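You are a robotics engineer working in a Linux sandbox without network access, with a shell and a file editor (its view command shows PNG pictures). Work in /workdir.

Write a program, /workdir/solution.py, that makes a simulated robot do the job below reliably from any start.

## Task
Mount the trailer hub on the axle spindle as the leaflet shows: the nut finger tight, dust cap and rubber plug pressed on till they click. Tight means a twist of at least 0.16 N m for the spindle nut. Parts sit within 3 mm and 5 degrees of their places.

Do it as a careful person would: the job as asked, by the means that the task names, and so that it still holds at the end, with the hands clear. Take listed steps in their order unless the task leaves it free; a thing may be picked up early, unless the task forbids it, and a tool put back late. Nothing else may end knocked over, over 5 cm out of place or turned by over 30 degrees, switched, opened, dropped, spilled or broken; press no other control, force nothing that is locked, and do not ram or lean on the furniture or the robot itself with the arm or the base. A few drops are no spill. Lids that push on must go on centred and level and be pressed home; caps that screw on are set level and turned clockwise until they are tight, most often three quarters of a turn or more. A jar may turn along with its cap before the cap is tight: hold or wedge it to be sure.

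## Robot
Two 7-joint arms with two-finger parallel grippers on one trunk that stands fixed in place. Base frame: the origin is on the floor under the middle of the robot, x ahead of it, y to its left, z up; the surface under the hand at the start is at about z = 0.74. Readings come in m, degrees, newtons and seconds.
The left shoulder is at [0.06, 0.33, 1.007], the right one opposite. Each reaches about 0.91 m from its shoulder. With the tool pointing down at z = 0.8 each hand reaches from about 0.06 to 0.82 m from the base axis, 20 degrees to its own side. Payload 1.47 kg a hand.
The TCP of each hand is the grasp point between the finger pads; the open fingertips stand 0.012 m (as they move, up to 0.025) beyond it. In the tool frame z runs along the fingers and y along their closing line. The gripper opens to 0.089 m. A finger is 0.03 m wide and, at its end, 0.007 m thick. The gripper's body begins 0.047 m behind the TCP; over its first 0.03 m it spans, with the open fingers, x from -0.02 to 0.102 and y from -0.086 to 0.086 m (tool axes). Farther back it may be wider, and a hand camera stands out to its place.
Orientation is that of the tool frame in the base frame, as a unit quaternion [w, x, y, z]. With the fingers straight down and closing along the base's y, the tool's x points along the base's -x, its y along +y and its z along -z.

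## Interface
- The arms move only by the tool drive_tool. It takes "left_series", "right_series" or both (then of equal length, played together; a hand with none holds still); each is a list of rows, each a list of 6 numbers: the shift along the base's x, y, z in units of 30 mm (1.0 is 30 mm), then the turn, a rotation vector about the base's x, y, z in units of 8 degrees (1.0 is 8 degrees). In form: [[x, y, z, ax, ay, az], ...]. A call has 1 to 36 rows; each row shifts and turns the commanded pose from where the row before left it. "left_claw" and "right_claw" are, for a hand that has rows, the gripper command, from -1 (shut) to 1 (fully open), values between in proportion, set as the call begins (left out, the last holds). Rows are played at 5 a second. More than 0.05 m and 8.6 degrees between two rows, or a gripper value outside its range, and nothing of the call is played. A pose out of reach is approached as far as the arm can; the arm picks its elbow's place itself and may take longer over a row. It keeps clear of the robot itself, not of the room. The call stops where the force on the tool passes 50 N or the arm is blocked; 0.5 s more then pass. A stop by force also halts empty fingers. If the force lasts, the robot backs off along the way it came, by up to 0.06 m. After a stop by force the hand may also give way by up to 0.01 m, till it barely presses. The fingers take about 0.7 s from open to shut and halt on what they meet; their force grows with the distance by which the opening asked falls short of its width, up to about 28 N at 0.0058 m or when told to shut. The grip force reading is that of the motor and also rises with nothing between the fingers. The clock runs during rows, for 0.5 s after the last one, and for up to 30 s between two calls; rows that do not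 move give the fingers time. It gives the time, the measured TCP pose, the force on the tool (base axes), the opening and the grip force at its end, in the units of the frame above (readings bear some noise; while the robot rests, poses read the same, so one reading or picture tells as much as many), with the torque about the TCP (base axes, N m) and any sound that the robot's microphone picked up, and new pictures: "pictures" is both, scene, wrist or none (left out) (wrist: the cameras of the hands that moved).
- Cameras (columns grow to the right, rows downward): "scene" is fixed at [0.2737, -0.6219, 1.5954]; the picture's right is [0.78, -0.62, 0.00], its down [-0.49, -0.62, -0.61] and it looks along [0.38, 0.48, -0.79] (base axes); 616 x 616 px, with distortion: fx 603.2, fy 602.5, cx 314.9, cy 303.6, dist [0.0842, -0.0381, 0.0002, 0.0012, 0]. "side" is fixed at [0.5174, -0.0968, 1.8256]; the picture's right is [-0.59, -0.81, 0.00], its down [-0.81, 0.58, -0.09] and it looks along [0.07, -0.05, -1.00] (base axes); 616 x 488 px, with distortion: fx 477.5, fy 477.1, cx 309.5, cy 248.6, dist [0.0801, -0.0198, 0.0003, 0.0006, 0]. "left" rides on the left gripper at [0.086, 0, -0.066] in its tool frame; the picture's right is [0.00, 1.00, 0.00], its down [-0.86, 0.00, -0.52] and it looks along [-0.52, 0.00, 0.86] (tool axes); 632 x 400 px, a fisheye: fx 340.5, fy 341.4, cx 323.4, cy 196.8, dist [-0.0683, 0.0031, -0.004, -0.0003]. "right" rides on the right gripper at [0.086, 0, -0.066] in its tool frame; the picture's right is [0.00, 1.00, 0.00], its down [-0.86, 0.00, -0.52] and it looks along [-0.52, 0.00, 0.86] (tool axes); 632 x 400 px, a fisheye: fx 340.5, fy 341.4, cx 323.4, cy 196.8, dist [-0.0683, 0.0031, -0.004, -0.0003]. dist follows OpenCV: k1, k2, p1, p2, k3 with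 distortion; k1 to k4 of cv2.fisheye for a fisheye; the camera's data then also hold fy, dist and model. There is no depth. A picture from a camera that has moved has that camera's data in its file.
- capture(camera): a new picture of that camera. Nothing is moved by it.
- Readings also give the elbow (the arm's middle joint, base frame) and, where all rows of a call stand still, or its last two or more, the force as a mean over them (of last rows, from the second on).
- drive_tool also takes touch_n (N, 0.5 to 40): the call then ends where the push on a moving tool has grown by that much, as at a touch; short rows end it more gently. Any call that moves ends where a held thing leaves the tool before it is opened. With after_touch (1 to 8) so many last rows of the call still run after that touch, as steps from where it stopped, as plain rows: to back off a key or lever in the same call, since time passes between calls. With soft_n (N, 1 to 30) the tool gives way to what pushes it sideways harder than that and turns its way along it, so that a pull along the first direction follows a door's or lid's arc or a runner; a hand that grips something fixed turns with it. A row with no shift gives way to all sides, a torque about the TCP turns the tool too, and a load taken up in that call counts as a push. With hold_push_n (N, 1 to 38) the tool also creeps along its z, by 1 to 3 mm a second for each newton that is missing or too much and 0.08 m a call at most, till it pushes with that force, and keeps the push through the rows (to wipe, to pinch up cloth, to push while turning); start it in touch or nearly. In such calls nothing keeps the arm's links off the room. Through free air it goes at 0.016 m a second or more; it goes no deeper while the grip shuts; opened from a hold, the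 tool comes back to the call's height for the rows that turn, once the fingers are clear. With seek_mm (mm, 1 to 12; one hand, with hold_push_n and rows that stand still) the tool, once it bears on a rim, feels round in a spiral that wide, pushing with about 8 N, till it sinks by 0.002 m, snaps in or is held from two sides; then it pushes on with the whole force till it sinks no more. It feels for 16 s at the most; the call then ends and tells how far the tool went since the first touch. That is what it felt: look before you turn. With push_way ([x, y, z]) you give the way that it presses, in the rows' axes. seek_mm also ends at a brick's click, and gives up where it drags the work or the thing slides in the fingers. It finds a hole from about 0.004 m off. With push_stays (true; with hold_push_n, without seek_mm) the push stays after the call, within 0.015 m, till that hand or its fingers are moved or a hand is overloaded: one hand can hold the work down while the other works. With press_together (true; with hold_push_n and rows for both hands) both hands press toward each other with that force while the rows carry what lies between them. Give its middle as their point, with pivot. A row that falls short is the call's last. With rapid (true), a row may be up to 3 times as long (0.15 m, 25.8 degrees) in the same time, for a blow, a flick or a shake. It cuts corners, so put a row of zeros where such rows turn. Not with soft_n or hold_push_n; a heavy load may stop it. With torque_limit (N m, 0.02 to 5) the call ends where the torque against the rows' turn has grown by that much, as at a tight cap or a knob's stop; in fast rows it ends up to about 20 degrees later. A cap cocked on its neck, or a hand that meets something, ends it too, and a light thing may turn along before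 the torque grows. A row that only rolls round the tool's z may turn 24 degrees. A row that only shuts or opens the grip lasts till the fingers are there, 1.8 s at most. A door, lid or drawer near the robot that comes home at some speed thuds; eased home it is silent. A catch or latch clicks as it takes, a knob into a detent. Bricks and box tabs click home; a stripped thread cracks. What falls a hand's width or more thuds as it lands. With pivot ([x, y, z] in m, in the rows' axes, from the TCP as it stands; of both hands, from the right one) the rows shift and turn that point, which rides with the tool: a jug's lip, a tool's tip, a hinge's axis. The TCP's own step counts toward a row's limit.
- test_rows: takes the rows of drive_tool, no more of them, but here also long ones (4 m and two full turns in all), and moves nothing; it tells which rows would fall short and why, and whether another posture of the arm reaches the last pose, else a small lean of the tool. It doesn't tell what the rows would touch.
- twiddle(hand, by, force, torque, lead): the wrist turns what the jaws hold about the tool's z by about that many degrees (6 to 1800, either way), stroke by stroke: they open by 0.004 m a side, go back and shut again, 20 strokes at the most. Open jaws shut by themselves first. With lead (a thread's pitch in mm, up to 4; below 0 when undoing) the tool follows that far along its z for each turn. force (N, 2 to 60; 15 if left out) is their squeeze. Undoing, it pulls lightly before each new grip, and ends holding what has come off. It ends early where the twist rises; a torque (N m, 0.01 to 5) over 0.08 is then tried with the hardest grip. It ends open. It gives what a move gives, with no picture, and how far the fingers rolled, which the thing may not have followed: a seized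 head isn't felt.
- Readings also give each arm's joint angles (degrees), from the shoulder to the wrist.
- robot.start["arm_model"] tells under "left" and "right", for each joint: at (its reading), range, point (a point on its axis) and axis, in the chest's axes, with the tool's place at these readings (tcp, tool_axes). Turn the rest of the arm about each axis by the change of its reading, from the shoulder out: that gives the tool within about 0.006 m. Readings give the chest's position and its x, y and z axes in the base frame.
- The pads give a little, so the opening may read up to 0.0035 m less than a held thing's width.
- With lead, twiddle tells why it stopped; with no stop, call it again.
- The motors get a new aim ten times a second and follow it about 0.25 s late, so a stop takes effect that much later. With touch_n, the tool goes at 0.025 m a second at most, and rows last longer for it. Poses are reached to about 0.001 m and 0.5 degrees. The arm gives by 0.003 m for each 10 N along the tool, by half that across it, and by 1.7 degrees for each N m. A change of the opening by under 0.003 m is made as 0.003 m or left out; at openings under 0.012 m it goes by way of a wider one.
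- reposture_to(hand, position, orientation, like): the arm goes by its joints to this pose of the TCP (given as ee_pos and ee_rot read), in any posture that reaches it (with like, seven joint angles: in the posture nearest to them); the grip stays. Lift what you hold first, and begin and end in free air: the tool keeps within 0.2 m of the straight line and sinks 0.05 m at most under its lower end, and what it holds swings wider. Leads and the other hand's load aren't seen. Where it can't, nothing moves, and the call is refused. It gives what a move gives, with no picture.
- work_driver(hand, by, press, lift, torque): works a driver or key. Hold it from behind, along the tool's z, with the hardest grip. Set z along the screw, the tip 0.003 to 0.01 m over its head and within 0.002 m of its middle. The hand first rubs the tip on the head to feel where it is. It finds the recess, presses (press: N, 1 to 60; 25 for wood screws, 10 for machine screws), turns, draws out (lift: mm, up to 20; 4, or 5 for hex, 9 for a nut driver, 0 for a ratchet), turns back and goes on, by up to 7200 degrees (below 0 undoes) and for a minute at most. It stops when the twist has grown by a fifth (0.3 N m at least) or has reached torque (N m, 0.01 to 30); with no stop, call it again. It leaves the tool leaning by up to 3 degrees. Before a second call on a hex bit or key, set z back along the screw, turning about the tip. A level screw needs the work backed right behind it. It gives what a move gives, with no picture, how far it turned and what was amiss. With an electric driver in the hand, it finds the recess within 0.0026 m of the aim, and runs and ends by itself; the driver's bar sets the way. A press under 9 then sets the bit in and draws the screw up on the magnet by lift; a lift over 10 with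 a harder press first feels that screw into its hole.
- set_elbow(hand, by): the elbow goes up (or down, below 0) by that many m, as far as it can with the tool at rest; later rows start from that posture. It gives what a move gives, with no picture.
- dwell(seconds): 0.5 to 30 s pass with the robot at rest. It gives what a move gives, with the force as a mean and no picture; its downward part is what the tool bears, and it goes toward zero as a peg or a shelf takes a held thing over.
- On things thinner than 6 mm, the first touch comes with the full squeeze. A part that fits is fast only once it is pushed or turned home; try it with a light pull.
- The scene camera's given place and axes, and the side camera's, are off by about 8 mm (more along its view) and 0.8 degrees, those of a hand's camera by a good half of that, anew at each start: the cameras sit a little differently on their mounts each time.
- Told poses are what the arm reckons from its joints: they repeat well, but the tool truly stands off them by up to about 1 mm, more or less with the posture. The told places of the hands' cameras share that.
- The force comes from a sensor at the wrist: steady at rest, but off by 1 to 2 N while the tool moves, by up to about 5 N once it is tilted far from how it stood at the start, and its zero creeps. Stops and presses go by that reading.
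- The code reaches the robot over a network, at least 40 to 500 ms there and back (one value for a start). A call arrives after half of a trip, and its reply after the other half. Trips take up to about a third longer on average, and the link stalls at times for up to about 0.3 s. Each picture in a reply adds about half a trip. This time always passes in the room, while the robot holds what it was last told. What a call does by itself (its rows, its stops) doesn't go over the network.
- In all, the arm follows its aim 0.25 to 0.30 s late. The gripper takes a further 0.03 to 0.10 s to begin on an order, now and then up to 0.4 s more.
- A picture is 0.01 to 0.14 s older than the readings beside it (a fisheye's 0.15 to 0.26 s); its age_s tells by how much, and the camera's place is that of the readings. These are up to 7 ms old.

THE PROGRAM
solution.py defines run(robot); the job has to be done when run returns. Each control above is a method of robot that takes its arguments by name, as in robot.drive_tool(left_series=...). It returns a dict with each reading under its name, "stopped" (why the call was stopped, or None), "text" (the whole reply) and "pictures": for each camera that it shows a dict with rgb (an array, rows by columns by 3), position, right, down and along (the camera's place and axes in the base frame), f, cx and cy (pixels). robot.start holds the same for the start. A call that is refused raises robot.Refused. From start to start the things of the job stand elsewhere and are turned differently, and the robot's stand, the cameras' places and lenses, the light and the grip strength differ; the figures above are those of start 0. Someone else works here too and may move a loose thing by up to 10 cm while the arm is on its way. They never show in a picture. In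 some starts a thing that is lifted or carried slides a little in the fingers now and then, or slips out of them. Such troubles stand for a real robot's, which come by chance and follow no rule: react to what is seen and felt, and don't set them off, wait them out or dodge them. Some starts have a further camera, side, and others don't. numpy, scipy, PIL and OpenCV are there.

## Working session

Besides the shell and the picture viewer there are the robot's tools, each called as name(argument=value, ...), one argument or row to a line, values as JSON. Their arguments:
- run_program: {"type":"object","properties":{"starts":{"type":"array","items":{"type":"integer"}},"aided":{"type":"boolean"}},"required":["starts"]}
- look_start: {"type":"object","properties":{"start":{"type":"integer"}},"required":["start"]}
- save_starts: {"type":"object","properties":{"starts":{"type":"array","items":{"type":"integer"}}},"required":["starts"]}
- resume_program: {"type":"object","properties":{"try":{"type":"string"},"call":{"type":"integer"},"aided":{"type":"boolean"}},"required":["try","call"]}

Start 0 reads:
time_s: 0.0
left_ee_pos: [0.3789, 0.0987, 1.0722]
left_ee_rot: [0.0, 0.001, 1.0, 0.001]
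left_contact_force: [0.0, 0.0, 0.0]
left_moment: [0.0, 0.0, 0.0]
left_grip_width: 0.0889
left_grasp_force: 0.1
left_joint angles: [38.7, -16.4, -2.4, 116.5, -0.7, 79.9, -143.5]
left_elbow: [0.036, 0.352, 1.303]
right_ee_pos: [0.3473, -0.1791, 1.143]
right_ee_rot: [-0.001, -0.001, 1.0, -0.001]
right_contact_force: [0.0, 0.0, 0.0]
right_moment: [0.0, 0.0, 0.0]
right_grip_width: 0.0889
right_grasp_force: 0.0
right_joint angles: [64.7, -31.4, -24.7, 113.4, -12.7, 95.6, -138.0]
right_elbow: [0.0319, -0.441, 1.2821]
chest position: [-0.0, 0.0001, 1.0069]
chest axes: [[1.0, 0.0, 0.0], [0.0, 1.0, 0.0], [0.0, 0.0, 1.0]]
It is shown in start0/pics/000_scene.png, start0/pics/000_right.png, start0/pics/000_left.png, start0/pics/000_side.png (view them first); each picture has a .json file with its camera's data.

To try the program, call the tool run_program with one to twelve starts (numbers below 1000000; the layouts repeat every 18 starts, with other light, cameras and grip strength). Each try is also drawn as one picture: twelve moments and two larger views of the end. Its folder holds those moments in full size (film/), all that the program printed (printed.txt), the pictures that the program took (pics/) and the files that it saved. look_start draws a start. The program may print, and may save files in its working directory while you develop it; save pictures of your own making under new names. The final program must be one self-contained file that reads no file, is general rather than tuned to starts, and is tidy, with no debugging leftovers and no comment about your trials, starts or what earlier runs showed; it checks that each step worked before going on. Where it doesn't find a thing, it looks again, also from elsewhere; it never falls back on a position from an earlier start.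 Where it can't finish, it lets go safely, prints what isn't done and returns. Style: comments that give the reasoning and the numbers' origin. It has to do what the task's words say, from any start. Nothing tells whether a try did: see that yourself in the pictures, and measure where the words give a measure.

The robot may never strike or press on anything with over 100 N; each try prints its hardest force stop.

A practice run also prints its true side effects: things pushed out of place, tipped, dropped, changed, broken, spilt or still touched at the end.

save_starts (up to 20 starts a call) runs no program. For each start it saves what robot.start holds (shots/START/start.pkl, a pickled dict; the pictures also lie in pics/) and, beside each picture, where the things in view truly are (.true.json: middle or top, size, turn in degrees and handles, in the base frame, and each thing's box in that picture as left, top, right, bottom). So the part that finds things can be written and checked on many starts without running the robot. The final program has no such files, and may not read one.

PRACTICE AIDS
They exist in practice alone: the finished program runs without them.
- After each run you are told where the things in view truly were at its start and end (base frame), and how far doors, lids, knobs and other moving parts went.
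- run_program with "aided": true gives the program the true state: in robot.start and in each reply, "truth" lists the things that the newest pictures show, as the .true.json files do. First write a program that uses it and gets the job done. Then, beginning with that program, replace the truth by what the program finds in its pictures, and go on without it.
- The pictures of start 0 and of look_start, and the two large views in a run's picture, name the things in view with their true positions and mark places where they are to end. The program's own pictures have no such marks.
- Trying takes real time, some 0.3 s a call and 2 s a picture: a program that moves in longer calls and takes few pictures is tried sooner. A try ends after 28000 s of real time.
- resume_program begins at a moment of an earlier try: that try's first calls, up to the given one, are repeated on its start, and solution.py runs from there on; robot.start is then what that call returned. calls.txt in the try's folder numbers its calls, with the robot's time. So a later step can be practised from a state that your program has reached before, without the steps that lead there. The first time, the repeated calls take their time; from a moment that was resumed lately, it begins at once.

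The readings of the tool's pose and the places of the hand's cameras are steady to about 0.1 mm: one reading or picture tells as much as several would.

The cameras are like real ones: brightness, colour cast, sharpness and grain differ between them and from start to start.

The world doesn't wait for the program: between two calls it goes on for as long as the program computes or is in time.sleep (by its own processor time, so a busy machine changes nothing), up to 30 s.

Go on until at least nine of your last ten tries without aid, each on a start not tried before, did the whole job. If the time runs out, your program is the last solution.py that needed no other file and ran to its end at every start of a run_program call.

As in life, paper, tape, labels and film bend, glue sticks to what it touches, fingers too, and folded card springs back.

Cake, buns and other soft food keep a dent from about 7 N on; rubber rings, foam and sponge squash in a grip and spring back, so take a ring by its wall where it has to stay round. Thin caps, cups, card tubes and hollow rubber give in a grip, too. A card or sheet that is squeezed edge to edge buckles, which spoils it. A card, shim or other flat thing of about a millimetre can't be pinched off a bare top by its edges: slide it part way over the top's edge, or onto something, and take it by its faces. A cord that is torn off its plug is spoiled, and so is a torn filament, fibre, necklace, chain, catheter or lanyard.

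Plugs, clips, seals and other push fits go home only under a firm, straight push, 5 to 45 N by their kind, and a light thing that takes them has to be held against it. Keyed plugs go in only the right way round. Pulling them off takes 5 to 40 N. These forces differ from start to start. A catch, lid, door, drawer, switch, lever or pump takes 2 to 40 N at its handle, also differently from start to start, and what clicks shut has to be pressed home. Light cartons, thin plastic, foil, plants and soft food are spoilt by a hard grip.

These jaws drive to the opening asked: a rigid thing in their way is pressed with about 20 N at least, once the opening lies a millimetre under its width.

```bash
cd /workdir; ls -laR . | head -50; nproc; free -g; python3 -c "import cv2, numpy, scipy; print(cv2.__version__, numpy.__version__, scipy.__version__)"; for f in start0/pics/*.json; do echo $f; cat $f; echo; done
```

```text
.:
total 16
drwxr-xr-x  4 agent agent 4096 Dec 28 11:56 .
drwxr-xr-x 22 root  root  4096 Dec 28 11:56 ..
drwxr-xr-x  2 agent agent 4096 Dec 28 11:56 pics
drwxr-xr-x  3 agent agent 4096 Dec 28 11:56 start0

./pics:
total 8
drwxr-xr-x 2 agent agent 4096 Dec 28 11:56 .
drwxr-xr-x 4 agent agent 4096 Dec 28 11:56 ..

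./start0:
total 12
drwxr-xr-x 3 agent agent 4096 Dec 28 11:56 .
drwxr-xr-x 4 agent agent 4096 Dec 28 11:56 ..
drwxr-xr-x 2 agent agent 4096 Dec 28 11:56 pics

./start0/pics:
total 1624
drwxr-xr-x 2 agent agent   4096 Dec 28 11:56 .
drwxr-xr-x 3 agent agent   4096 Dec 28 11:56 ..
-rw-r--r-- 1 agent agent    267 Jan  1  1970 000_left.json
-rw-r--r-- 1 agent agent 338727 Jan  1  1970 000_left.png
-rw-r--r-- 1 agent agent    274 Jan  1  1970 000_right.json
-rw-r--r-- 1 agent agent 334492 Jan  1  1970 000_right.png
-rw-r--r-- 1 agent agent    276 Jan  1  1970 000_scene.json
-rw-r--r-- 1 agent agent 545116 Jan  1  1970 000_scene.png
-rw-r--r-- 1 agent agent    276 Jan  1  1970 000_side.json
-rw-r--r-- 1 agent agent 413295 Jan  1  1970 000_side.png
2
               total        used        free      shared  buff/cache   available
Mem:               3           0           3           0           0           3
Swap:              0           0           0
4.12.0 2.3.5 1.16.1
start0/pics/000_left.json
{"position": [0.2926, 0.0986, 1.1385], "right": [0.0016, 1.0, 0.0021], "down": [0.856, -0.0024, 0.517], "along": [0.517, 0.001, -0.856], "f": 340.5, "cx": 323.4, "cy": 196.8, "fy": 341.4, "dist": [-0.0683, 0.0031, -0.004, -0.0003], "model": "fisheye", "age_s": 0.207}
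start0/pics/000_right.json
{"position": [0.2621, -0.179, 1.2088], "right": [-0.0003, 1.0, -0.0006], "down": [0.8565, 0.0006, 0.5161], "along": [0.5161, -0.0004, -0.8565], "f": 340.5, "cx": 323.4, "cy": 196.8, "fy": 341.4, "dist": [-0.0683, 0.0031, -0.004, -0.0003], "model": "fisheye", "age_s": 0.202}
start0/pics/000_scene.json
{"position": [0.2737, -0.6219, 1.5954], "right": [0.7831, -0.622, 0.0], "down": [-0.4929, -0.6206, -0.6099], "along": [0.3793, 0.4776, -0.7925], "f": 603.2, "cx": 314.9, "cy": 303.6, "fy": 602.5, "dist": [0.0842, -0.0381, 0.0002, 0.0012, 0], "model": "radial", "age_s": 0.038}
start0/pics/000_side.json
{"position": [0.5174, -0.0968, 1.8256], "right": [-0.5866, -0.8098, 0.0], "down": [-0.8068, 0.5844, -0.0864], "along": [0.07, -0.0507, -0.9963], "f": 477.5, "cx": 309.5, "cy": 248.6, "fy": 477.1, "dist": [0.0801, -0.0198, 0.0003, 0.0006, 0], "model": "radial", "age_s": 0.045}
```

View /workdir/start0/pics/000_scene.png

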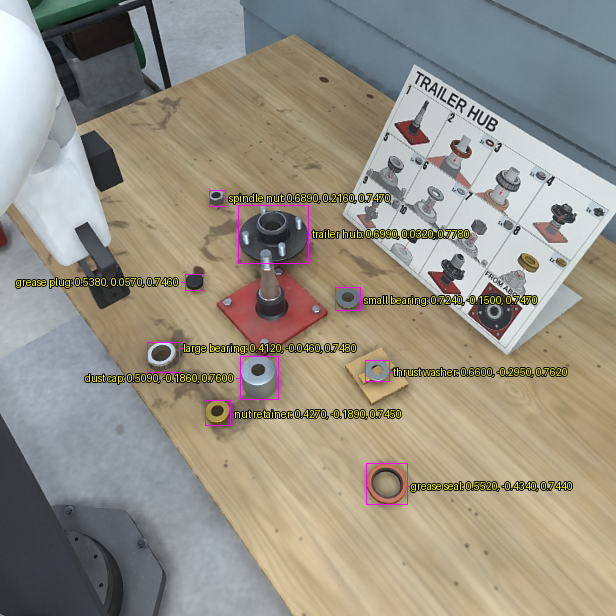

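View /workdir/start0/pics/000_right.png

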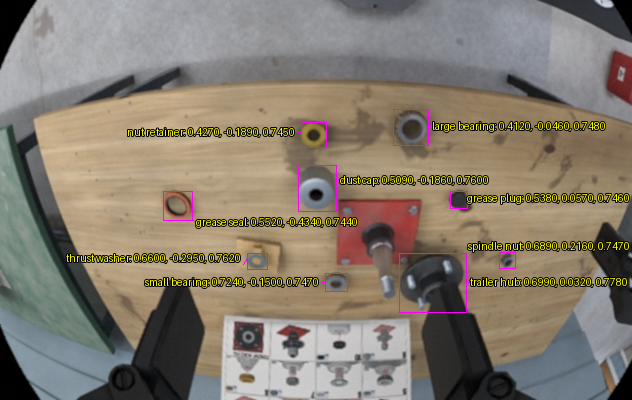

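View /workdir/start0/pics/000_left.png

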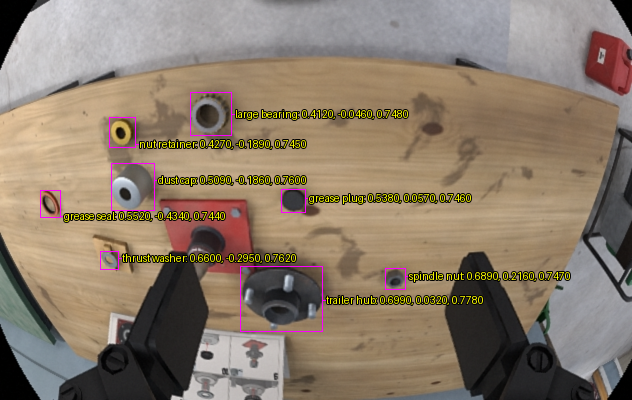

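View /workdir/start0/pics/000_side.png

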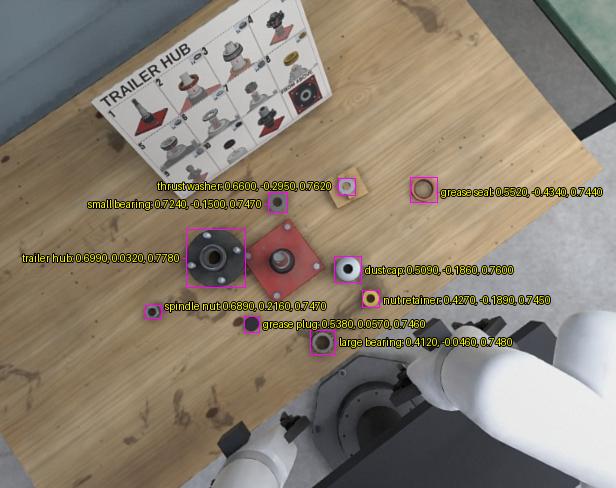

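save_starts(
  starts=[0,1,2,3,4,5,6,7,8,9,10,11,12,13,14,15,16,17],
)

```text
shots/0: start.pkl, pics/000_scene.true.json, pics/000_right.true.json, pics/000_left.true.json, pics/000_side.true.json
shots/1: start.pkl, pics/000_scene.true.json, pics/000_right.true.json, pics/000_left.true.json, pics/000_side.true.json
shots/2: start.pkl, pics/000_scene.true.json, pics/000_right.true.json, pics/000_left.true.json, pics/000_side.true.json
shots/3: start.pkl, pics/000_scene.true.json, pics/000_right.true.json, pics/000_left.true.json, pics/000_side.true.json
shots/4: start.pkl, pics/000_scene.true.json, pics/000_right.true.json, pics/000_left.true.json, pics/000_side.true.json
shots/5: start.pkl, pics/000_scene.true.json, pics/000_right.true.json, pics/000_left.true.json, pics/000_side.true.json
shots/6: start.pkl, pics/000_scene.true.json, pics/000_right.true.json, pics/000_left.true.json, pics/000_side.true.json
shots/7: start.pkl, pics/000_scene.true.json, pics/000_right.true.json, pics/000_left.true.json, pics/000_side.true.json
shots/8: start.pkl, pics/000_scene.true.json, pics/000_right.true.json, pics/000_left.true.json, pics/000_side.true.json
shots/9: start.pkl, pics/000_scene.true.json, pics/000_right.true.json, pics/000_left.true.json, pics/000_side.true.json
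shots/10: start.pkl, pics/000_scene.true.json, pics/000_right.true.json, pics/000_left.true.json, pics/000_side.true.json
shots/11: start.pkl, pics/000_scene.true.json, pics/000_right.true.json, pics/000_left.true.json, pics/000_side.true.json
shots/12: start.pkl, pics/000_scene.true.json, pics/000_right.true.json, pics/000_left.true.json, pics/000_side.true.json
shots/13: start.pkl, pics/000_scene.true.json, pics/000_right.true.json, pics/000_left.true.json, pics/000_side.true.json
shots/14: start.pkl, pics/000_scene.true.json, pics/000_right.true.json, pics/000_left.true.json, pics/000_side.true.json
shots/15: start.pkl, pics/000_scene.true.json, pics/000_right.true.json, pics/000_left.true.json, pics/000_side.true.json
shots/16: start.pkl, pics/000_scene.true.json, pics/000_right.true.json, pics/000_left.true.json, pics/000_side.true.json
shots/17: start.pkl, pics/000_scene.true.json, pics/000_right.true.json, pics/000_left.true.json, pics/000_side.true.json
```

```bash
cd /workdir; ls shots/0 shots/0/pics; cat shots/0/pics/000_scene.true.json; python3 -c "
import pickle
d=pickle.load(open('shots/0/start.pkl','rb'))
for k,v in d.items():
    if k=='pictures':
        for c,p in v.items(): print(c,{a:(b if a!='rgb' else b.shape) for a,b in p.items()})
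    else: print(k,':',v)
"
```

```text
shots/0:
pics
start.pkl

shots/0/pics:
000_left.json
000_left.png
000_left.true.json
000_right.json
000_right.png
000_right.true.json
000_scene.json
000_scene.png
000_scene.true.json
000_side.json
000_side.png
000_side.true.json
{"time_s": 0.0, "things": [{"name": "grease seal", "centre": [0.552, -0.434, 0.744], "size": [0.056, 0.056, 0.008], "yaw": -68.0, "tilt": 0, "foot_top_z": [0.74, 0.748], "box": [366, 463, 407, 504]}, {"name": "large bearing", "centre": [0.412, -0.046, 0.748], "size": [0.054, 0.054, 0.016], "yaw": -76.0, "tilt": 0, "foot_top_z": [0.74, 0.756], "box": [147, 342, 179, 372]}, {"name": "trailer hub", "centre": [0.699, 0.032, 0.778], "size": [0.128, 0.128, 0.077], "yaw": -153.0, "tilt": 0, "foot_top_z": [0.74, 0.817], "box": [238, 205, 308, 263]}, {"name": "small bearing", "centre": [0.724, -0.15, 0.747], "size": [0.045, 0.045, 0.015], "yaw": -45.0, "tilt": 0, "foot_top_z": [0.74, 0.755], "box": [335, 287, 360, 310]}, {"name": "thrust washer", "centre": [0.66, -0.295, 0.762], "size": [0.038, 0.038, 0.003], "yaw": -99.0, "tilt": 0, "foot_top_z": [0.761, 0.764], "box": [365, 360, 389, 381]}, {"name": "nut retainer", "centre": [0.427, -0.189, 0.745], "size": [0.037, 0.037, 0.011], "yaw": 73.0, "tilt": 0, "foot_top_z": [0.74, 0.751], "box": [205, 400, 230, 425]}, {"name": "spindle nut", "centre": [0.689, 0.216, 0.747], "size": [0.027, 0.031, 0.015], "yaw": -44.0, "tilt": 0, "foot_top_z": [0.74, 0.755], "box": [209, 190, 225, 206]}, {"name": "dust cap", "centre": [0.509, -0.186, 0.76], "size": [0.057, 0.057, 0.041], "yaw": 91.0, "tilt": 0, "foot_top_z": [0.74, 0.781], "box": [240, 356, 278, 399]}, {"name": "grease plug", "centre": [0.538, 0.057, 0.746], "size": [0.032, 0.032, 0.013], "yaw": -69.0, "tilt": 0, "foot_top_z":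 [0.74, 0.753], "box": [185, 274, 203, 290]}]}stopped : None
text : time_s: 0.0
left_ee_pos: [0.3789, 0.0987, 1.0722]
left_ee_rot: [0.0, 0.001, 1.0, 0.001]
left_contact_force: [0.0, 0.0, 0.0]
left_moment: [0.0, 0.0, 0.0]
left_grip_width: 0.0889
left_grasp_force: 0.1
left_joint angles: [38.7, -16.4, -2.4, 116.5, -0.7, 79.9, -143.5]
left_elbow: [0.036, 0.352, 1.303]
right_ee_pos: [0.3473, -0.1791, 1.143]
right_ee_rot: [-0.001, -0.001, 1.0, -0.001]
right_contact_force: [0.0, 0.0, 0.0]
right_moment: [0.0, 0.0, 0.0]
right_grip_width: 0.0889
right_grasp_force: 0.0
right_joint angles: [64.7, -31.4, -24.7, 113.4, -12.7, 95.6, -138.0]
right_elbow: [0.0319, -0.441, 1.2821]
chest position: [-0.0, 0.0001, 1.0069]
chest axes: [[1.0, 0.0, 0.0], [0.0, 1.0, 0.0], [0.0, 0.0, 1.0]]
time_s : 0.0
left_ee_pos : [0.3789, 0.0987, 1.0722]
left_ee_rot : [0.0, 0.001, 1.0, 0.001]
left_contact_force : [0.0, 0.0, 0.0]
left_moment : [0.0, 0.0, 0.0]
left_grip_width : 0.0889
left_grasp_force : 0.1
left_joint angles : [38.7, -16.4, -2.4, 116.5, -0.7, 79.9, -143.5]
left_elbow : [0.036, 0.352, 1.303]
right_ee_pos : [0.3473, -0.1791, 1.143]
right_ee_rot : [-0.001, -0.001, 1.0, -0.001]
right_contact_force : [0.0, 0.0, 0.0]
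right_moment : [0.0, 0.0, 0.0]
right_grip_width : 0.0889
right_grasp_force : 0.0
right_joint angles : [64.7, -31.4, -24.7, 113.4, -12.7, 95.6, -138.0]
right_elbow : [0.0319, -0.441, 1.2821]
chest position : [-0.0, 0.0001, 1.0069]
chest axes : [[1.0, 0.0, 0.0], [0.0, 1.0, 0.0], [0.0, 0.0, 1.0]]
scene {'position': array([ 0.2737, -0.6219,  1.5954]), 'right': array([ 0.7831, -0.622 ,  0.    ]), 'down': array([-0.4929, -0.6206, -0.6099]), 'along': array([ 0.3793,  0.4776, -0.7925]), 'f': 603.2, 'cx': 314.9, 'cy': 303.6, 'fy': 602.5, 'dist': array([ 0.0842, -0.0381,  0.0002,  0.0012,  0.    ]), 'model': 'radial', 'age_s': 0.038, 'rgb': (616, 616, 3)}
right {'position': array([ 0.2621, -0.179 ,  1.2088]), 'right': array([-3.e-04,  1.e+00, -6.e-04]), 'down': array([8.565e-01, 6.000e-04, 5.161e-01]), 'along': array([ 5.161e-01, -4.000e-04, -8.565e-01]), 'f': 340.5, 'cx': 323.4, 'cy': 196.8, 'fy': 341.4, 'dist': array([-0.0683,  0.0031, -0.004 , -0.0003]), 'model': 'fisheye', 'age_s': 0.202, 'rgb': (400, 632, 3)}
left {'position': array([0.2926, 0.0986, 1.1385]), 'right': array([0.0016, 1.    , 0.0021]), 'down': array([ 0.856 , -0.0024,  0.517 ]), 'along': array([ 0.517,  0.001, -0.856]), 'f': 340.5, 'cx': 323.4, 'cy': 196.8, 'fy': 341.4, 'dist': array([-0.0683,  0.0031, -0.004 , -0.0003]), 'model': 'fisheye', 'age_s': 0.207, 'rgb': (400, 632, 3)}
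side {'position': array([ 0.5174, -0.0968,  1.8256]), 'right': array([-0.5866, -0.8098,  0.    ]), 'down': array([-0.8068,  0.5844, -0.0864]), 'along': array([ 0.07  , -0.0507, -0.9963]), 'f': 477.5, 'cx': 309.5, 'cy': 248.6, 'fy': 477.1, 'dist': array([ 0.0801, -0.0198,  0.0003,  0.0006,  0.    ]), 'model': 'radial', 'age_s': 0.045, 'rgb': (488, 616, 3)}
arm_model : {'left': {'at': [38.73, -16.45, -2.38, 116.55, -0.73, 79.94, -143.48], 'range': [[-175.0, 175.0], [-116.0, 118.0], [-175.0, 175.0], [-3.0, 181.0], [-175.0, 175.0], [-95.0, 178.0], [-175.0, 175.0]], 'point': [[0.06, 0.33, 0.0], [0.06, 0.33, 0.0], [-0.0047, 0.3819, 0.281], [0.0359, 0.3521, 0.2959], [0.3182, 0.1439, 0.312], [0.3182, 0.1439, 0.312], [0.3792, 0.0987, 0.215]], 'axis': [[0.0, 0.0, -1.0], [0.6257, 0.7801, 0.0], [0.2209, -0.1771, -0.9591], [0.5941, 0.8043, -0.0117], [-0.7906, 0.5866, 0.1756], [0.596, 0.803, 0.0008], [0.0003, -0.0012, 1.0]], 'slides': [False, False, False, False, False, False, False], 'tcp': [0.3791, 0.0988, 0.0652], 'tool_axes': [[-1.0, 0.001, 0.0003], [0.001, 1.0, 0.0012], [-0.0003, 0.0012, -1.0]]}, 'right': {'at': [64.75, -31.44, -24.72, 113.41, -12.68, 95.61, -137.99], 'range': [[-175.0, 175.0], [-116.0, 118.0], [-175.0, 175.0], [-3.0, 181.0], [-175.0, 175.0], [-95.0, 178.0], [-175.0, 175.0]], 'point': [[0.06, -0.33, 0.0], [0.06, -0.33, 0.0], [-0.0052, -0.4682, 0.25], [0.032, -0.4408, 0.2749], [0.2911, -0.2298, 0.383], [0.2911, -0.2298, 0.383], [0.3474, -0.179, 0.2858]], 'axis': [[0.0, 0.0, 1.0], [-0.9045, 0.4266, 0.0], [-0.2225, -0.4717, 0.8532], [-0.6693, 0.7102, 0.2181], [0.7389, 0.667, 0.0958], [-0.67, 0.7423, -0.0003], [-0.0013, -0.0016, -1.0]], 'slides': [False, False, False, False, False, False, False], 'tcp': [0.3472, -0.1793, 0.136], 'tool_axes': [[-1.0, -0.001, 0.0013],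 [-0.001, 1.0, -0.0016], [-0.0013, -0.0016, -1.0]]}}
```

```bash
cd /workdir; python3 -c "
import pickle,json,glob
import numpy as np, cv2
for s in range(18):
    d=pickle.load(open(f'shots/{s}/start.pkl','rb'))
    th={}
    for f in glob.glob(f'shots/{s}/pics/*.true.json'):
        for t in json.load(open(f))['things']: th[t['name']]=t
    print('==',s,list(d['pictures']),d['left_ee_pos'],d['right_ee_pos'],d['chest position'], d['pictures']['scene']['position'])
    for n,t in sorted(th.items()): print('   ',n,t['centre'],t['size'],t['yaw'],t['tilt'],t['foot_top_z'])
ims=[pickle.load(open(f'shots/{s}/start.pkl','rb'))['pictures']['scene']['rgb'][:,:,::-1] for s in range(18)]
import os; os.makedirs('v',exist_ok=True)
for k in range(2):
    cv2.imwrite(f'v/scenes{k}.png',np.vstack([np.hstack(ims[k*9+3*i:k*9+3*i+3]) for i in range(3)]))
"
```

```text
== 0 ['scene', 'right', 'left', 'side'] [0.3789, 0.0987, 1.0722] [0.3473, -0.1791, 1.143] [-0.0, 0.0001, 1.0069] [ 0.2737 -0.6219  1.5954]
    dust cap [0.509, -0.186, 0.76] [0.057, 0.057, 0.041] 91.0 0 [0.74, 0.781]
    grease plug [0.538, 0.057, 0.746] [0.032, 0.032, 0.013] -69.0 0 [0.74, 0.753]
    grease seal [0.552, -0.434, 0.744] [0.056, 0.056, 0.008] -68.0 0 [0.74, 0.748]
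    large bearing [0.412, -0.046, 0.748] [0.054, 0.054, 0.016] -76.0 0 [0.74, 0.756]
    nut retainer [0.427, -0.189, 0.745] [0.037, 0.037, 0.011] 73.0 0 [0.74, 0.751]
    small bearing [0.724, -0.15, 0.747] [0.045, 0.045, 0.015] -45.0 0 [0.74, 0.755]
    spindle nut [0.689, 0.216, 0.747] [0.027, 0.031, 0.015] -44.0 0 [0.74, 0.755]
    thrust washer [0.66, -0.295, 0.762] [0.038, 0.038, 0.003] -99.0 0 [0.761, 0.764]
    trailer hub [0.699, 0.032, 0.778] [0.128, 0.128, 0.077] -153.0 0 [0.74, 0.817]
== 1 ['scene', 'right', 'left', 'side'] [0.369, 0.1314, 1.1665] [0.3722, -0.1234, 1.1432] [-0.0, -0.0, 1.0069] [ 0.2052 -0.5433  1.5687]
    dust cap [0.437, -0.245, 0.76] [0.057, 0.057, 0.041] 127.0 0 [0.74, 0.781]
    grease plug [0.436, 0.056, 0.746] [0.032, 0.032, 0.013] -142.0 0 [0.74, 0.753]
    grease seal [0.676, -0.284, 0.744] [0.056, 0.056, 0.008] -28.0 0 [0.74, 0.748]
    large bearing [0.437, 0.216, 0.748] [0.054, 0.054, 0.016] 11.0 0 [0.74, 0.756]
    nut retainer [0.551, -0.388, 0.745] [0.037, 0.037, 0.011] -125.0 0 [0.74, 0.751]
    small bearing [0.701, -0.175, 0.747] [0.045, 0.045, 0.015] 97.0 0 [0.74, 0.755]
    spindle nut [0.574, 0.15, 0.747] [0.027, 0.031, 0.015] 78.0 0 [0.74, 0.755]
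    thrust washer [0.602, -0.128, 0.762] [0.038, 0.038, 0.003] -63.0 0 [0.761, 0.764]
    trailer hub [0.628, 0.269, 0.778] [0.128, 0.128, 0.077] -168.0 0 [0.74, 0.817]
== 2 ['scene', 'right', 'left', 'side'] [0.3735, 0.1155, 1.0852] [0.3335, -0.2054, 1.143] [0.0, -0.0001, 1.0069] [0.1799 1.0916 1.6473]
    dust cap [0.72, -0.2, 0.76] [0.057, 0.057, 0.041] -173.0 0 [0.74, 0.781]
    grease plug [0.694, 0.126, 0.746] [0.032, 0.032, 0.013] -21.0 0 [0.74, 0.753]
    grease seal [0.604, -0.412, 0.744] [0.056, 0.056, 0.008] 107.0 0 [0.74, 0.748]
    large bearing [0.639, 0.433, 0.748] [0.054, 0.054, 0.016] 4.0 0 [0.74, 0.756]
    nut retainer [0.399, -0.37, 0.745] [0.037, 0.037, 0.011] 148.0 0 [0.74, 0.751]
    small bearing [0.691, -0.396, 0.747] [0.045, 0.045, 0.015] 58.0 0 [0.74, 0.755]
    spindle nut [0.68, 0.316, 0.747] [0.027, 0.031, 0.015] 36.0 0 [0.74, 0.755]
    thrust washer [0.604, -0.177, 0.762] [0.038, 0.038, 0.003] -109.0 0 [0.761, 0.764]
    trailer hub [0.459, -0.053, 0.778] [0.128, 0.128, 0.077] -76.0 0 [0.74, 0.817]
== 3 ['scene', 'right', 'left', 'side'] [0.3554, 0.165, 1.1391] [0.3601, -0.1546, 1.1617] [-0.0, 0.0, 1.0069] [0.5146 0.6911 1.4368]
    dust cap [0.589, -0.337, 0.76] [0.057, 0.057, 0.041] 125.0 0 [0.74, 0.781]
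    grease plug [0.554, 0.314, 0.746] [0.032, 0.032, 0.013] 105.0 0 [0.74, 0.753]
    grease seal [0.456, -0.304, 0.744] [0.056, 0.056, 0.008] 75.0 0 [0.74, 0.748]
    large bearing [0.732, 0.247, 0.748] [0.054, 0.054, 0.016] 119.0 0 [0.74, 0.756]
    nut retainer [0.708, -0.165, 0.745] [0.037, 0.037, 0.011] 6.0 0 [0.74, 0.751]
    small bearing [0.539, -0.085, 0.747] [0.045, 0.045, 0.015] 103.0 0 [0.74, 0.755]
    spindle nut [0.678, 0.166, 0.747] [0.027, 0.031, 0.015] -101.0 0 [0.74, 0.755]
    thrust washer [0.526, -0.204, 0.762] [0.038, 0.038, 0.003] -68.0 0 [0.761, 0.764]
    trailer hub [0.526, 0.159, 0.778] [0.128, 0.128, 0.077] 96.0 0 [0.74, 0.817]
    washer rest [0.526, -0.204, 0.75] [0.08, 0.07, 0.021] -68.0 0 [0.74, 0.761]
== 4 ['scene', 'right', 'left', 'side'] [0.3405, 0.1931, 1.1416] [0.3691, -0.1308, 1.1672] [0.0, 0.0001, 1.007] [0.2603 0.9359 1.7451]
    dust cap [0.418, -0.224, 0.76] [0.057, 0.057, 0.041] -74.0 0 [0.74, 0.781]
    grease plug [0.508, 0.236, 0.746] [0.032, 0.032, 0.013] 13.0 0 [0.74, 0.753]
    grease seal [0.625, -0.317, 0.744] [0.056, 0.056, 0.008] -78.0 0 [0.74, 0.748]
    large bearing [0.487, -0.084, 0.748] [0.054, 0.054, 0.016] -178.0 0 [0.74, 0.756]
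    nut retainer [0.401, -0.05, 0.745] [0.037, 0.037, 0.011] -56.0 0 [0.74, 0.751]
    small bearing [0.712, -0.228, 0.747] [0.045, 0.045, 0.015] -153.0 0 [0.74, 0.755]
    spindle nut [0.5, 0.295, 0.747] [0.027, 0.031, 0.015] -80.0 0 [0.74, 0.755]
    thrust washer [0.538, -0.2, 0.762] [0.038, 0.038, 0.003] -109.0 0 [0.761, 0.764]
    trailer hub [0.685, 0.177, 0.778] [0.128, 0.128, 0.077] 169.0 0 [0.74, 0.817]
== 5 ['scene', 'right', 'left', 'side'] [0.3765, 0.1078, 1.1607] [0.3404, -0.1938, 1.1089] [0.0001, -0.0, 1.0072] [0.2369 1.0106 1.6923]
    dust cap [0.439, -0.254, 0.76] [0.057, 0.057, 0.041] 34.0 0 [0.74, 0.781]
    grease plug [0.608, -0.013, 0.746] [0.032, 0.032, 0.013] 58.0 0 [0.74, 0.753]
    grease seal [0.445, -0.435, 0.744] [0.056, 0.056, 0.008] -138.0 0 [0.74, 0.748]
    large bearing [0.444, 0.071, 0.748] [0.054, 0.054, 0.016] 151.0 0 [0.74, 0.756]
    nut retainer [0.465, -0.539, 0.745] [0.037, 0.037, 0.011] 152.0 0 [0.74, 0.751]
    small bearing [0.635, -0.234, 0.747] [0.045, 0.045, 0.015] -20.0 0 [0.74, 0.755]
    spindle nut [0.438, 0.31, 0.747] [0.027, 0.031, 0.015] 27.0 0 [0.74, 0.755]
    thrust washer [0.586, -0.355, 0.762] [0.038, 0.038, 0.003] -104.0 0 [0.761, 0.764]
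    trailer hub [0.604, 0.121, 0.778] [0.128, 0.128, 0.077] -128.0 0 [0.74, 0.817]
== 6 ['scene', 'right', 'left', 'side'] [0.3584, 0.1566, 1.1094] [0.3468, -0.181, 1.132] [0.0001, 0.0002, 1.0071] [ 0.1329 -0.7383  1.5141]
    dust cap [0.497, -0.469, 0.76] [0.057, 0.057, 0.041] -39.0 0 [0.74, 0.781]
    grease plug [0.577, 0.237, 0.746] [0.032, 0.032, 0.013] -179.0 0 [0.74, 0.753]
    grease seal [0.573, -0.379, 0.744] [0.056, 0.056, 0.008] -168.0 0 [0.74, 0.748]
    large bearing [0.462, 0.308, 0.748] [0.054, 0.054, 0.016] -103.0 0 [0.74, 0.756]
    nut retainer [0.579, -0.264, 0.745] [0.037, 0.037, 0.011] -109.0 0 [0.74, 0.751]
    small bearing [0.677, -0.34, 0.747] [0.045, 0.045, 0.015] 50.0 0 [0.74, 0.755]
    spindle nut [0.417, 0.133, 0.747] [0.027, 0.031, 0.015] 89.0 0 [0.74, 0.755]
    thrust washer [0.691, -0.168, 0.762] [0.038, 0.038, 0.003] -86.0 0 [0.761, 0.764]
    trailer hub [0.452, 0.003, 0.778] [0.128, 0.128, 0.077] -109.0 0 [0.74, 0.817]
== 7 ['scene', 'right', 'left', 'side'] [0.3716, 0.1234, 1.0968] [0.3377, -0.1993, 1.1627] [-0.0001, 0.0001, 1.007] [ 0.269  -0.6697  1.5272]
    dust cap [0.756, -0.252, 0.76] [0.057, 0.057, 0.041] -154.0 0 [0.74, 0.781]
    grease plug [0.654, 0.156, 0.746] [0.032, 0.032, 0.013] -7.0 0 [0.74, 0.753]
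    grease seal [0.533, -0.299, 0.744] [0.056, 0.056, 0.008] -104.0 0 [0.74, 0.748]
    large bearing [0.544, 0.108, 0.748] [0.054, 0.054, 0.016] -17.0 0 [0.74, 0.756]
    nut retainer [0.605, -0.424, 0.745] [0.037, 0.037, 0.011] 13.0 0 [0.74, 0.751]
    small bearing [0.523, -0.041, 0.747] [0.045, 0.045, 0.015] -74.0 0 [0.74, 0.755]
    spindle nut [0.637, 0.281, 0.747] [0.027, 0.031, 0.015] -125.0 0 [0.74, 0.755]
    thrust washer [0.651, -0.253, 0.762] [0.038, 0.038, 0.003] -91.0 0 [0.761, 0.764]
    trailer hub [0.692, 0.03, 0.778] [0.128, 0.128, 0.077] -128.0 0 [0.74, 0.817]
== 8 ['scene', 'right', 'left', 'side'] [0.3437, 0.1878, 1.1582] [0.3657, -0.1394, 1.0847] [0.0, -0.0001, 1.007] [0.4406 0.695  1.558 ]
    dust cap [0.463, -0.301, 0.76] [0.057, 0.057, 0.041] -30.0 0 [0.74, 0.781]
    grease plug [0.569, 0.094, 0.746] [0.032, 0.032, 0.013] 23.0 0 [0.74, 0.753]
    grease seal [0.507, -0.142, 0.744] [0.056, 0.056, 0.008] -142.0 0 [0.74, 0.748]
    large bearing [0.749, 0.367, 0.748] [0.054, 0.054, 0.016] -140.0 0 [0.74, 0.756]
    nut retainer [0.589, -0.434, 0.745] [0.037, 0.037, 0.011] -97.0 0 [0.74, 0.751]
    small bearing [0.632, -0.133, 0.747] [0.045, 0.045, 0.015] 47.0 0 [0.74, 0.755]
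    spindle nut [0.55, 0.221, 0.747] [0.027, 0.031, 0.015] 84.0 0 [0.74, 0.755]
    thrust washer [0.583, -0.256, 0.762] [0.038, 0.038, 0.003] -55.0 0 [0.761, 0.764]
    trailer hub [0.683, 0.193, 0.778] [0.128, 0.128, 0.077] 13.0 0 [0.74, 0.817]
    washer rest [0.583, -0.256, 0.75] [0.08, 0.07, 0.021] -55.0 0 [0.74, 0.761]
== 9 ['scene', 'right', 'left', 'side'] [0.386, 0.0703, 1.086] [0.3242, -0.2194, 1.1499] [0.0001, 0.0001, 1.007] [ 0.4165 -0.5797  1.7717]
    dust cap [0.314, -0.074, 0.76] [0.057, 0.057, 0.041] 142.0 0 [0.74, 0.781]
    grease plug [0.33, 0.02, 0.746] [0.032, 0.032, 0.013] 90.0 0 [0.74, 0.753]
    grease seal [0.308, -0.331, 0.744] [0.056, 0.056, 0.008] 42.0 0 [0.74, 0.748]
    large bearing [0.38, 0.283, 0.748] [0.054, 0.054, 0.016] 167.0 0 [0.74, 0.756]
    nut retainer [0.449, -0.2, 0.745] [0.037, 0.037, 0.011] -54.0 0 [0.74, 0.751]
    small bearing [0.475, 0.054, 0.747] [0.045, 0.045, 0.015] 48.0 0 [0.74, 0.755]
    spindle nut [0.616, 0.009, 0.747] [0.027, 0.031, 0.015] 101.0 0 [0.74, 0.755]
    thrust washer [0.414, -0.298, 0.762] [0.038, 0.038, 0.003] -104.0 0 [0.761, 0.764]
    trailer hub [0.581, 0.334, 0.778] [0.128, 0.128, 0.077] -34.0 0 [0.74, 0.817]
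    washer rest [0.414, -0.298, 0.75] [0.08, 0.07, 0.021] -104.0 0 [0.74, 0.761]
== 10 ['scene', 'right', 'left', 'side'] [0.3765, 0.1072, 1.1384] [0.3492, -0.1766, 1.1028] [-0.0, 0.0, 1.0069] [0.151  0.6985 1.4757]
    dust cap [0.509, -0.466, 0.76] [0.057, 0.057, 0.041] -6.0 0 [0.74, 0.781]
    grease plug [0.491, 0.404, 0.746] [0.032, 0.032, 0.013] -86.0 0 [0.74, 0.753]
    grease seal [0.792, -0.439, 0.744] [0.056, 0.056, 0.008] 32.0 0 [0.74, 0.748]
    large bearing [0.507, 0.197, 0.748] [0.054, 0.054, 0.016] -173.0 0 [0.74, 0.756]
    nut retainer [0.618, -0.292, 0.745] [0.037, 0.037, 0.011] 37.0 0 [0.74, 0.751]
    small bearing [0.461, -0.314, 0.747] [0.045, 0.045, 0.015] -83.0 0 [0.74, 0.755]
    spindle nut [0.513, 0.304, 0.747] [0.027, 0.031, 0.015] -158.0 0 [0.74, 0.755]
    thrust washer [0.663, -0.201, 0.762] [0.038, 0.038, 0.003] -81.0 0 [0.761, 0.764]
    trailer hub [0.509, -0.138, 0.778] [0.128, 0.128, 0.077] 96.0 0 [0.74, 0.817]
== 11 ['scene', 'right', 'left', 'side'] [0.3632, 0.1459, 1.1444] [0.3533, -0.169, 1.1092] [-0.0, -0.0, 1.0069] [ 0.414  -0.5015  1.6862]
    dust cap [0.408, -0.184, 0.76] [0.057, 0.057, 0.041] 117.0 0 [0.74, 0.781]
    grease plug [0.497, 0.085, 0.746] [0.032, 0.032, 0.013] -134.0 0 [0.74, 0.753]
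    grease seal [0.693, -0.182, 0.744] [0.056, 0.056, 0.008] -16.0 0 [0.74, 0.748]
    large bearing [0.566, 0.352, 0.748] [0.054, 0.054, 0.016] -165.0 0 [0.74, 0.756]
    nut retainer [0.615, -0.091, 0.745] [0.037, 0.037, 0.011] -84.0 0 [0.74, 0.751]
    small bearing [0.614, -0.349, 0.747] [0.045, 0.045, 0.015] 132.0 0 [0.74, 0.755]
    spindle nut [0.521, -0.072, 0.747] [0.027, 0.031, 0.015] 166.0 0 [0.74, 0.755]
    thrust washer [0.537, -0.157, 0.762] [0.038, 0.038, 0.003] -85.0 0 [0.761, 0.764]
    trailer hub [0.477, 0.201, 0.778] [0.128, 0.128, 0.077] 90.0 0 [0.74, 0.817]
    washer rest [0.537, -0.157, 0.75] [0.08, 0.07, 0.021] -85.0 0 [0.74, 0.761]
== 12 ['scene', 'right', 'left', 'side'] [0.3713, 0.1246, 1.1527] [0.3541, -0.1681, 1.0959] [0.0001, -0.0001, 1.0069] [ 0.3464 -0.6847  1.6937]
    dust cap [0.733, -0.47, 0.76] [0.057, 0.057, 0.041] 120.0 0 [0.74, 0.781]
    grease plug [0.666, 0.257, 0.746] [0.032, 0.032, 0.013] -35.0 0 [0.74, 0.753]
    grease seal [0.578, -0.236, 0.744] [0.056, 0.056, 0.008] 68.0 0 [0.74, 0.748]
    large bearing [0.615, -0.061, 0.748] [0.054, 0.054, 0.016] -70.0 0 [0.74, 0.756]
    nut retainer [0.492, -0.31, 0.745] [0.037, 0.037, 0.011] -93.0 0 [0.74, 0.751]
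    small bearing [0.583, -0.496, 0.747] [0.045, 0.045, 0.015] -121.0 0 [0.74, 0.755]
    spindle nut [0.533, 0.065, 0.747] [0.027, 0.031, 0.015] -129.0 0 [0.74, 0.755]
    thrust washer [0.619, -0.381, 0.762] [0.038, 0.038, 0.003] -83.0 0 [0.761, 0.764]
    trailer hub [0.804, 0.06, 0.778] [0.128, 0.128, 0.077] 94.0 0 [0.74, 0.817]
== 13 ['scene', 'right', 'left', 'side'] [0.3529, 0.2995, 1.1196] [0.3175, -0.0392, 1.1615] [0.0001, 0.0001, 1.007] [ 0.2986 -1.0617  1.6524]
    dust cap [0.356, -0.048, 0.76] [0.057, 0.057, 0.041] -67.0 0 [0.74, 0.781]
    grease plug [0.45, 0.362, 0.746] [0.032, 0.032, 0.013] -14.0 0 [0.74, 0.753]
    grease seal [0.345, 0.077, 0.744] [0.056, 0.056, 0.008] -35.0 0 [0.74, 0.748]
    large bearing [0.602, 0.161, 0.748] [0.054, 0.054, 0.016] -25.0 0 [0.74, 0.756]
    nut retainer [0.404, -0.219, 0.745] [0.037, 0.037, 0.011] 5.0 0 [0.74, 0.751]
    small bearing [0.366, -0.405, 0.747] [0.045, 0.045, 0.015] -5.0 0 [0.74, 0.755]
    spindle nut [0.318, 0.164, 0.747] [0.027, 0.031, 0.015] -63.0 0 [0.74, 0.755]
    thrust washer [0.626, -0.165, 0.762] [0.038, 0.038, 0.003] -95.0 0 [0.761, 0.764]
    trailer hub [0.443, 0.222, 0.778] [0.128, 0.128, 0.077] 101.0 0 [0.74, 0.817]
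== 14 ['scene', 'right', 'left', 'side'] [0.3722, 0.122, 1.0981] [0.4278, -0.1763, 1.0703] [0.0, -0.0, 1.0069] [0.5121 0.6744 1.4026]
    dust cap [0.407, -0.155, 0.76] [0.057, 0.057, 0.041] -84.0 0 [0.74, 0.781]
    grease plug [0.612, 0.27, 0.746] [0.032, 0.032, 0.013] -129.0 0 [0.74, 0.753]
    grease seal [0.519, -0.37, 0.744] [0.056, 0.056, 0.008] 12.0 0 [0.74, 0.748]
    large bearing [0.475, 0.187, 0.748] [0.054, 0.054, 0.016] -80.0 0 [0.74, 0.756]
    nut retainer [0.615, -0.262, 0.745] [0.037, 0.037, 0.011] -153.0 0 [0.74, 0.751]
    small bearing [0.519, -0.272, 0.747] [0.045, 0.045, 0.015] 59.0 0 [0.74, 0.755]
    spindle nut [0.48, 0.064, 0.747] [0.027, 0.031, 0.015] 114.0 0 [0.74, 0.755]
    thrust washer [0.519, -0.163, 0.762] [0.038, 0.038, 0.003] -80.0 0 [0.761, 0.764]
    trailer hub [0.66, 0.102, 0.778] [0.128, 0.128, 0.077] 28.0 0 [0.74, 0.817]
    washer rest [0.519, -0.163, 0.75] [0.08, 0.07, 0.021] -80.0 0 [0.74, 0.761]
== 15 ['scene', 'right', 'left', 'side'] [0.361, 0.1515, 1.1098] [0.373, -0.1189, 1.1779] [0.0001, -0.0001, 1.0068] [ 0.2509 -0.7386  1.5474]
    dust cap [0.309, -0.185, 0.76] [0.057, 0.057, 0.041] 113.0 0 [0.74, 0.781]
    grease plug [0.301, 0.143, 0.746] [0.032, 0.032, 0.013] -112.0 0 [0.74, 0.753]
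    grease seal [0.527, -0.394, 0.744] [0.056, 0.056, 0.008] -146.0 0 [0.74, 0.748]
    large bearing [0.374, 0.433, 0.748] [0.054, 0.054, 0.016] 52.0 0 [0.74, 0.756]
    nut retainer [0.428, -0.377, 0.745] [0.037, 0.037, 0.011] -120.0 0 [0.74, 0.751]
    small bearing [0.374, -0.086, 0.747] [0.045, 0.045, 0.015] 128.0 0 [0.74, 0.755]
    spindle nut [0.4, 0.12, 0.747] [0.027, 0.031, 0.015] 168.0 0 [0.74, 0.755]
    thrust washer [0.57, -0.148, 0.762] [0.038, 0.038, 0.003] -89.0 0 [0.761, 0.764]
    trailer hub [0.528, 0.479, 0.778] [0.128, 0.128, 0.077] -111.0 0 [0.74, 0.817]
== 16 ['scene', 'right', 'left', 'side'] [0.3914, 0.0099, 1.1778] [0.4046, -0.2831, 1.1534] [0.0002, 0.0001, 1.0069] [0.3126 0.565  1.405 ]
    dust cap [0.448, -0.477, 0.76] [0.057, 0.057, 0.041] 165.0 0 [0.74, 0.781]
    grease plug [0.676, -0.048, 0.746] [0.032, 0.032, 0.013] 105.0 0 [0.74, 0.753]
    grease seal [0.531, -0.372, 0.744] [0.056, 0.056, 0.008] -59.0 0 [0.74, 0.748]
    large bearing [0.505, 0.132, 0.748] [0.054, 0.054, 0.016] -38.0 0 [0.74, 0.756]
    nut retainer [0.651, -0.524, 0.745] [0.037, 0.037, 0.011] -99.0 0 [0.74, 0.751]
    small bearing [0.461, -0.61, 0.747] [0.045, 0.045, 0.015] -49.0 0 [0.74, 0.755]
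    spindle nut [0.596, -0.017, 0.747] [0.027, 0.031, 0.015] -158.0 0 [0.74, 0.755]
    thrust washer [0.714, -0.391, 0.762] [0.038, 0.038, 0.003] -77.0 0 [0.761, 0.764]
    trailer hub [0.433, -0.121, 0.778] [0.128, 0.128, 0.077] 14.0 0 [0.74, 0.817]
== 17 ['scene', 'right', 'left', 'side'] [0.3816, 0.0865, 1.167] [0.3489, -0.3044, 1.1602] [0.0001, 0.0001, 1.007] [ 0.2111 -1.0185  1.4301]
    dust cap [0.513, -0.657, 0.76] [0.057, 0.057, 0.041] -83.0 0 [0.74, 0.781]
    grease plug [0.645, -0.061, 0.746] [0.032, 0.032, 0.013] -164.0 0 [0.74, 0.753]
    grease seal [0.474, -0.237, 0.744] [0.056, 0.056, 0.008] 61.0 0 [0.74, 0.748]
    large bearing [0.588, 0.096, 0.748] [0.054, 0.054, 0.016] -29.0 0 [0.74, 0.756]
    nut retainer [0.57, -0.455, 0.745] [0.037, 0.037, 0.011] 131.0 0 [0.74, 0.751]
    small bearing [0.443, -0.507, 0.747] [0.045, 0.045, 0.015] -94.0 0 [0.74, 0.755]
    spindle nut [0.48, 0.084, 0.747] [0.027, 0.031, 0.015] -105.0 0 [0.74, 0.755]
    thrust washer [0.609, -0.322, 0.762] [0.038, 0.038, 0.003] -82.0 0 [0.761, 0.764]
    trailer hub [0.504, -0.055, 0.778] [0.128, 0.128, 0.077] 24.0 0 [0.74, 0.817]
```

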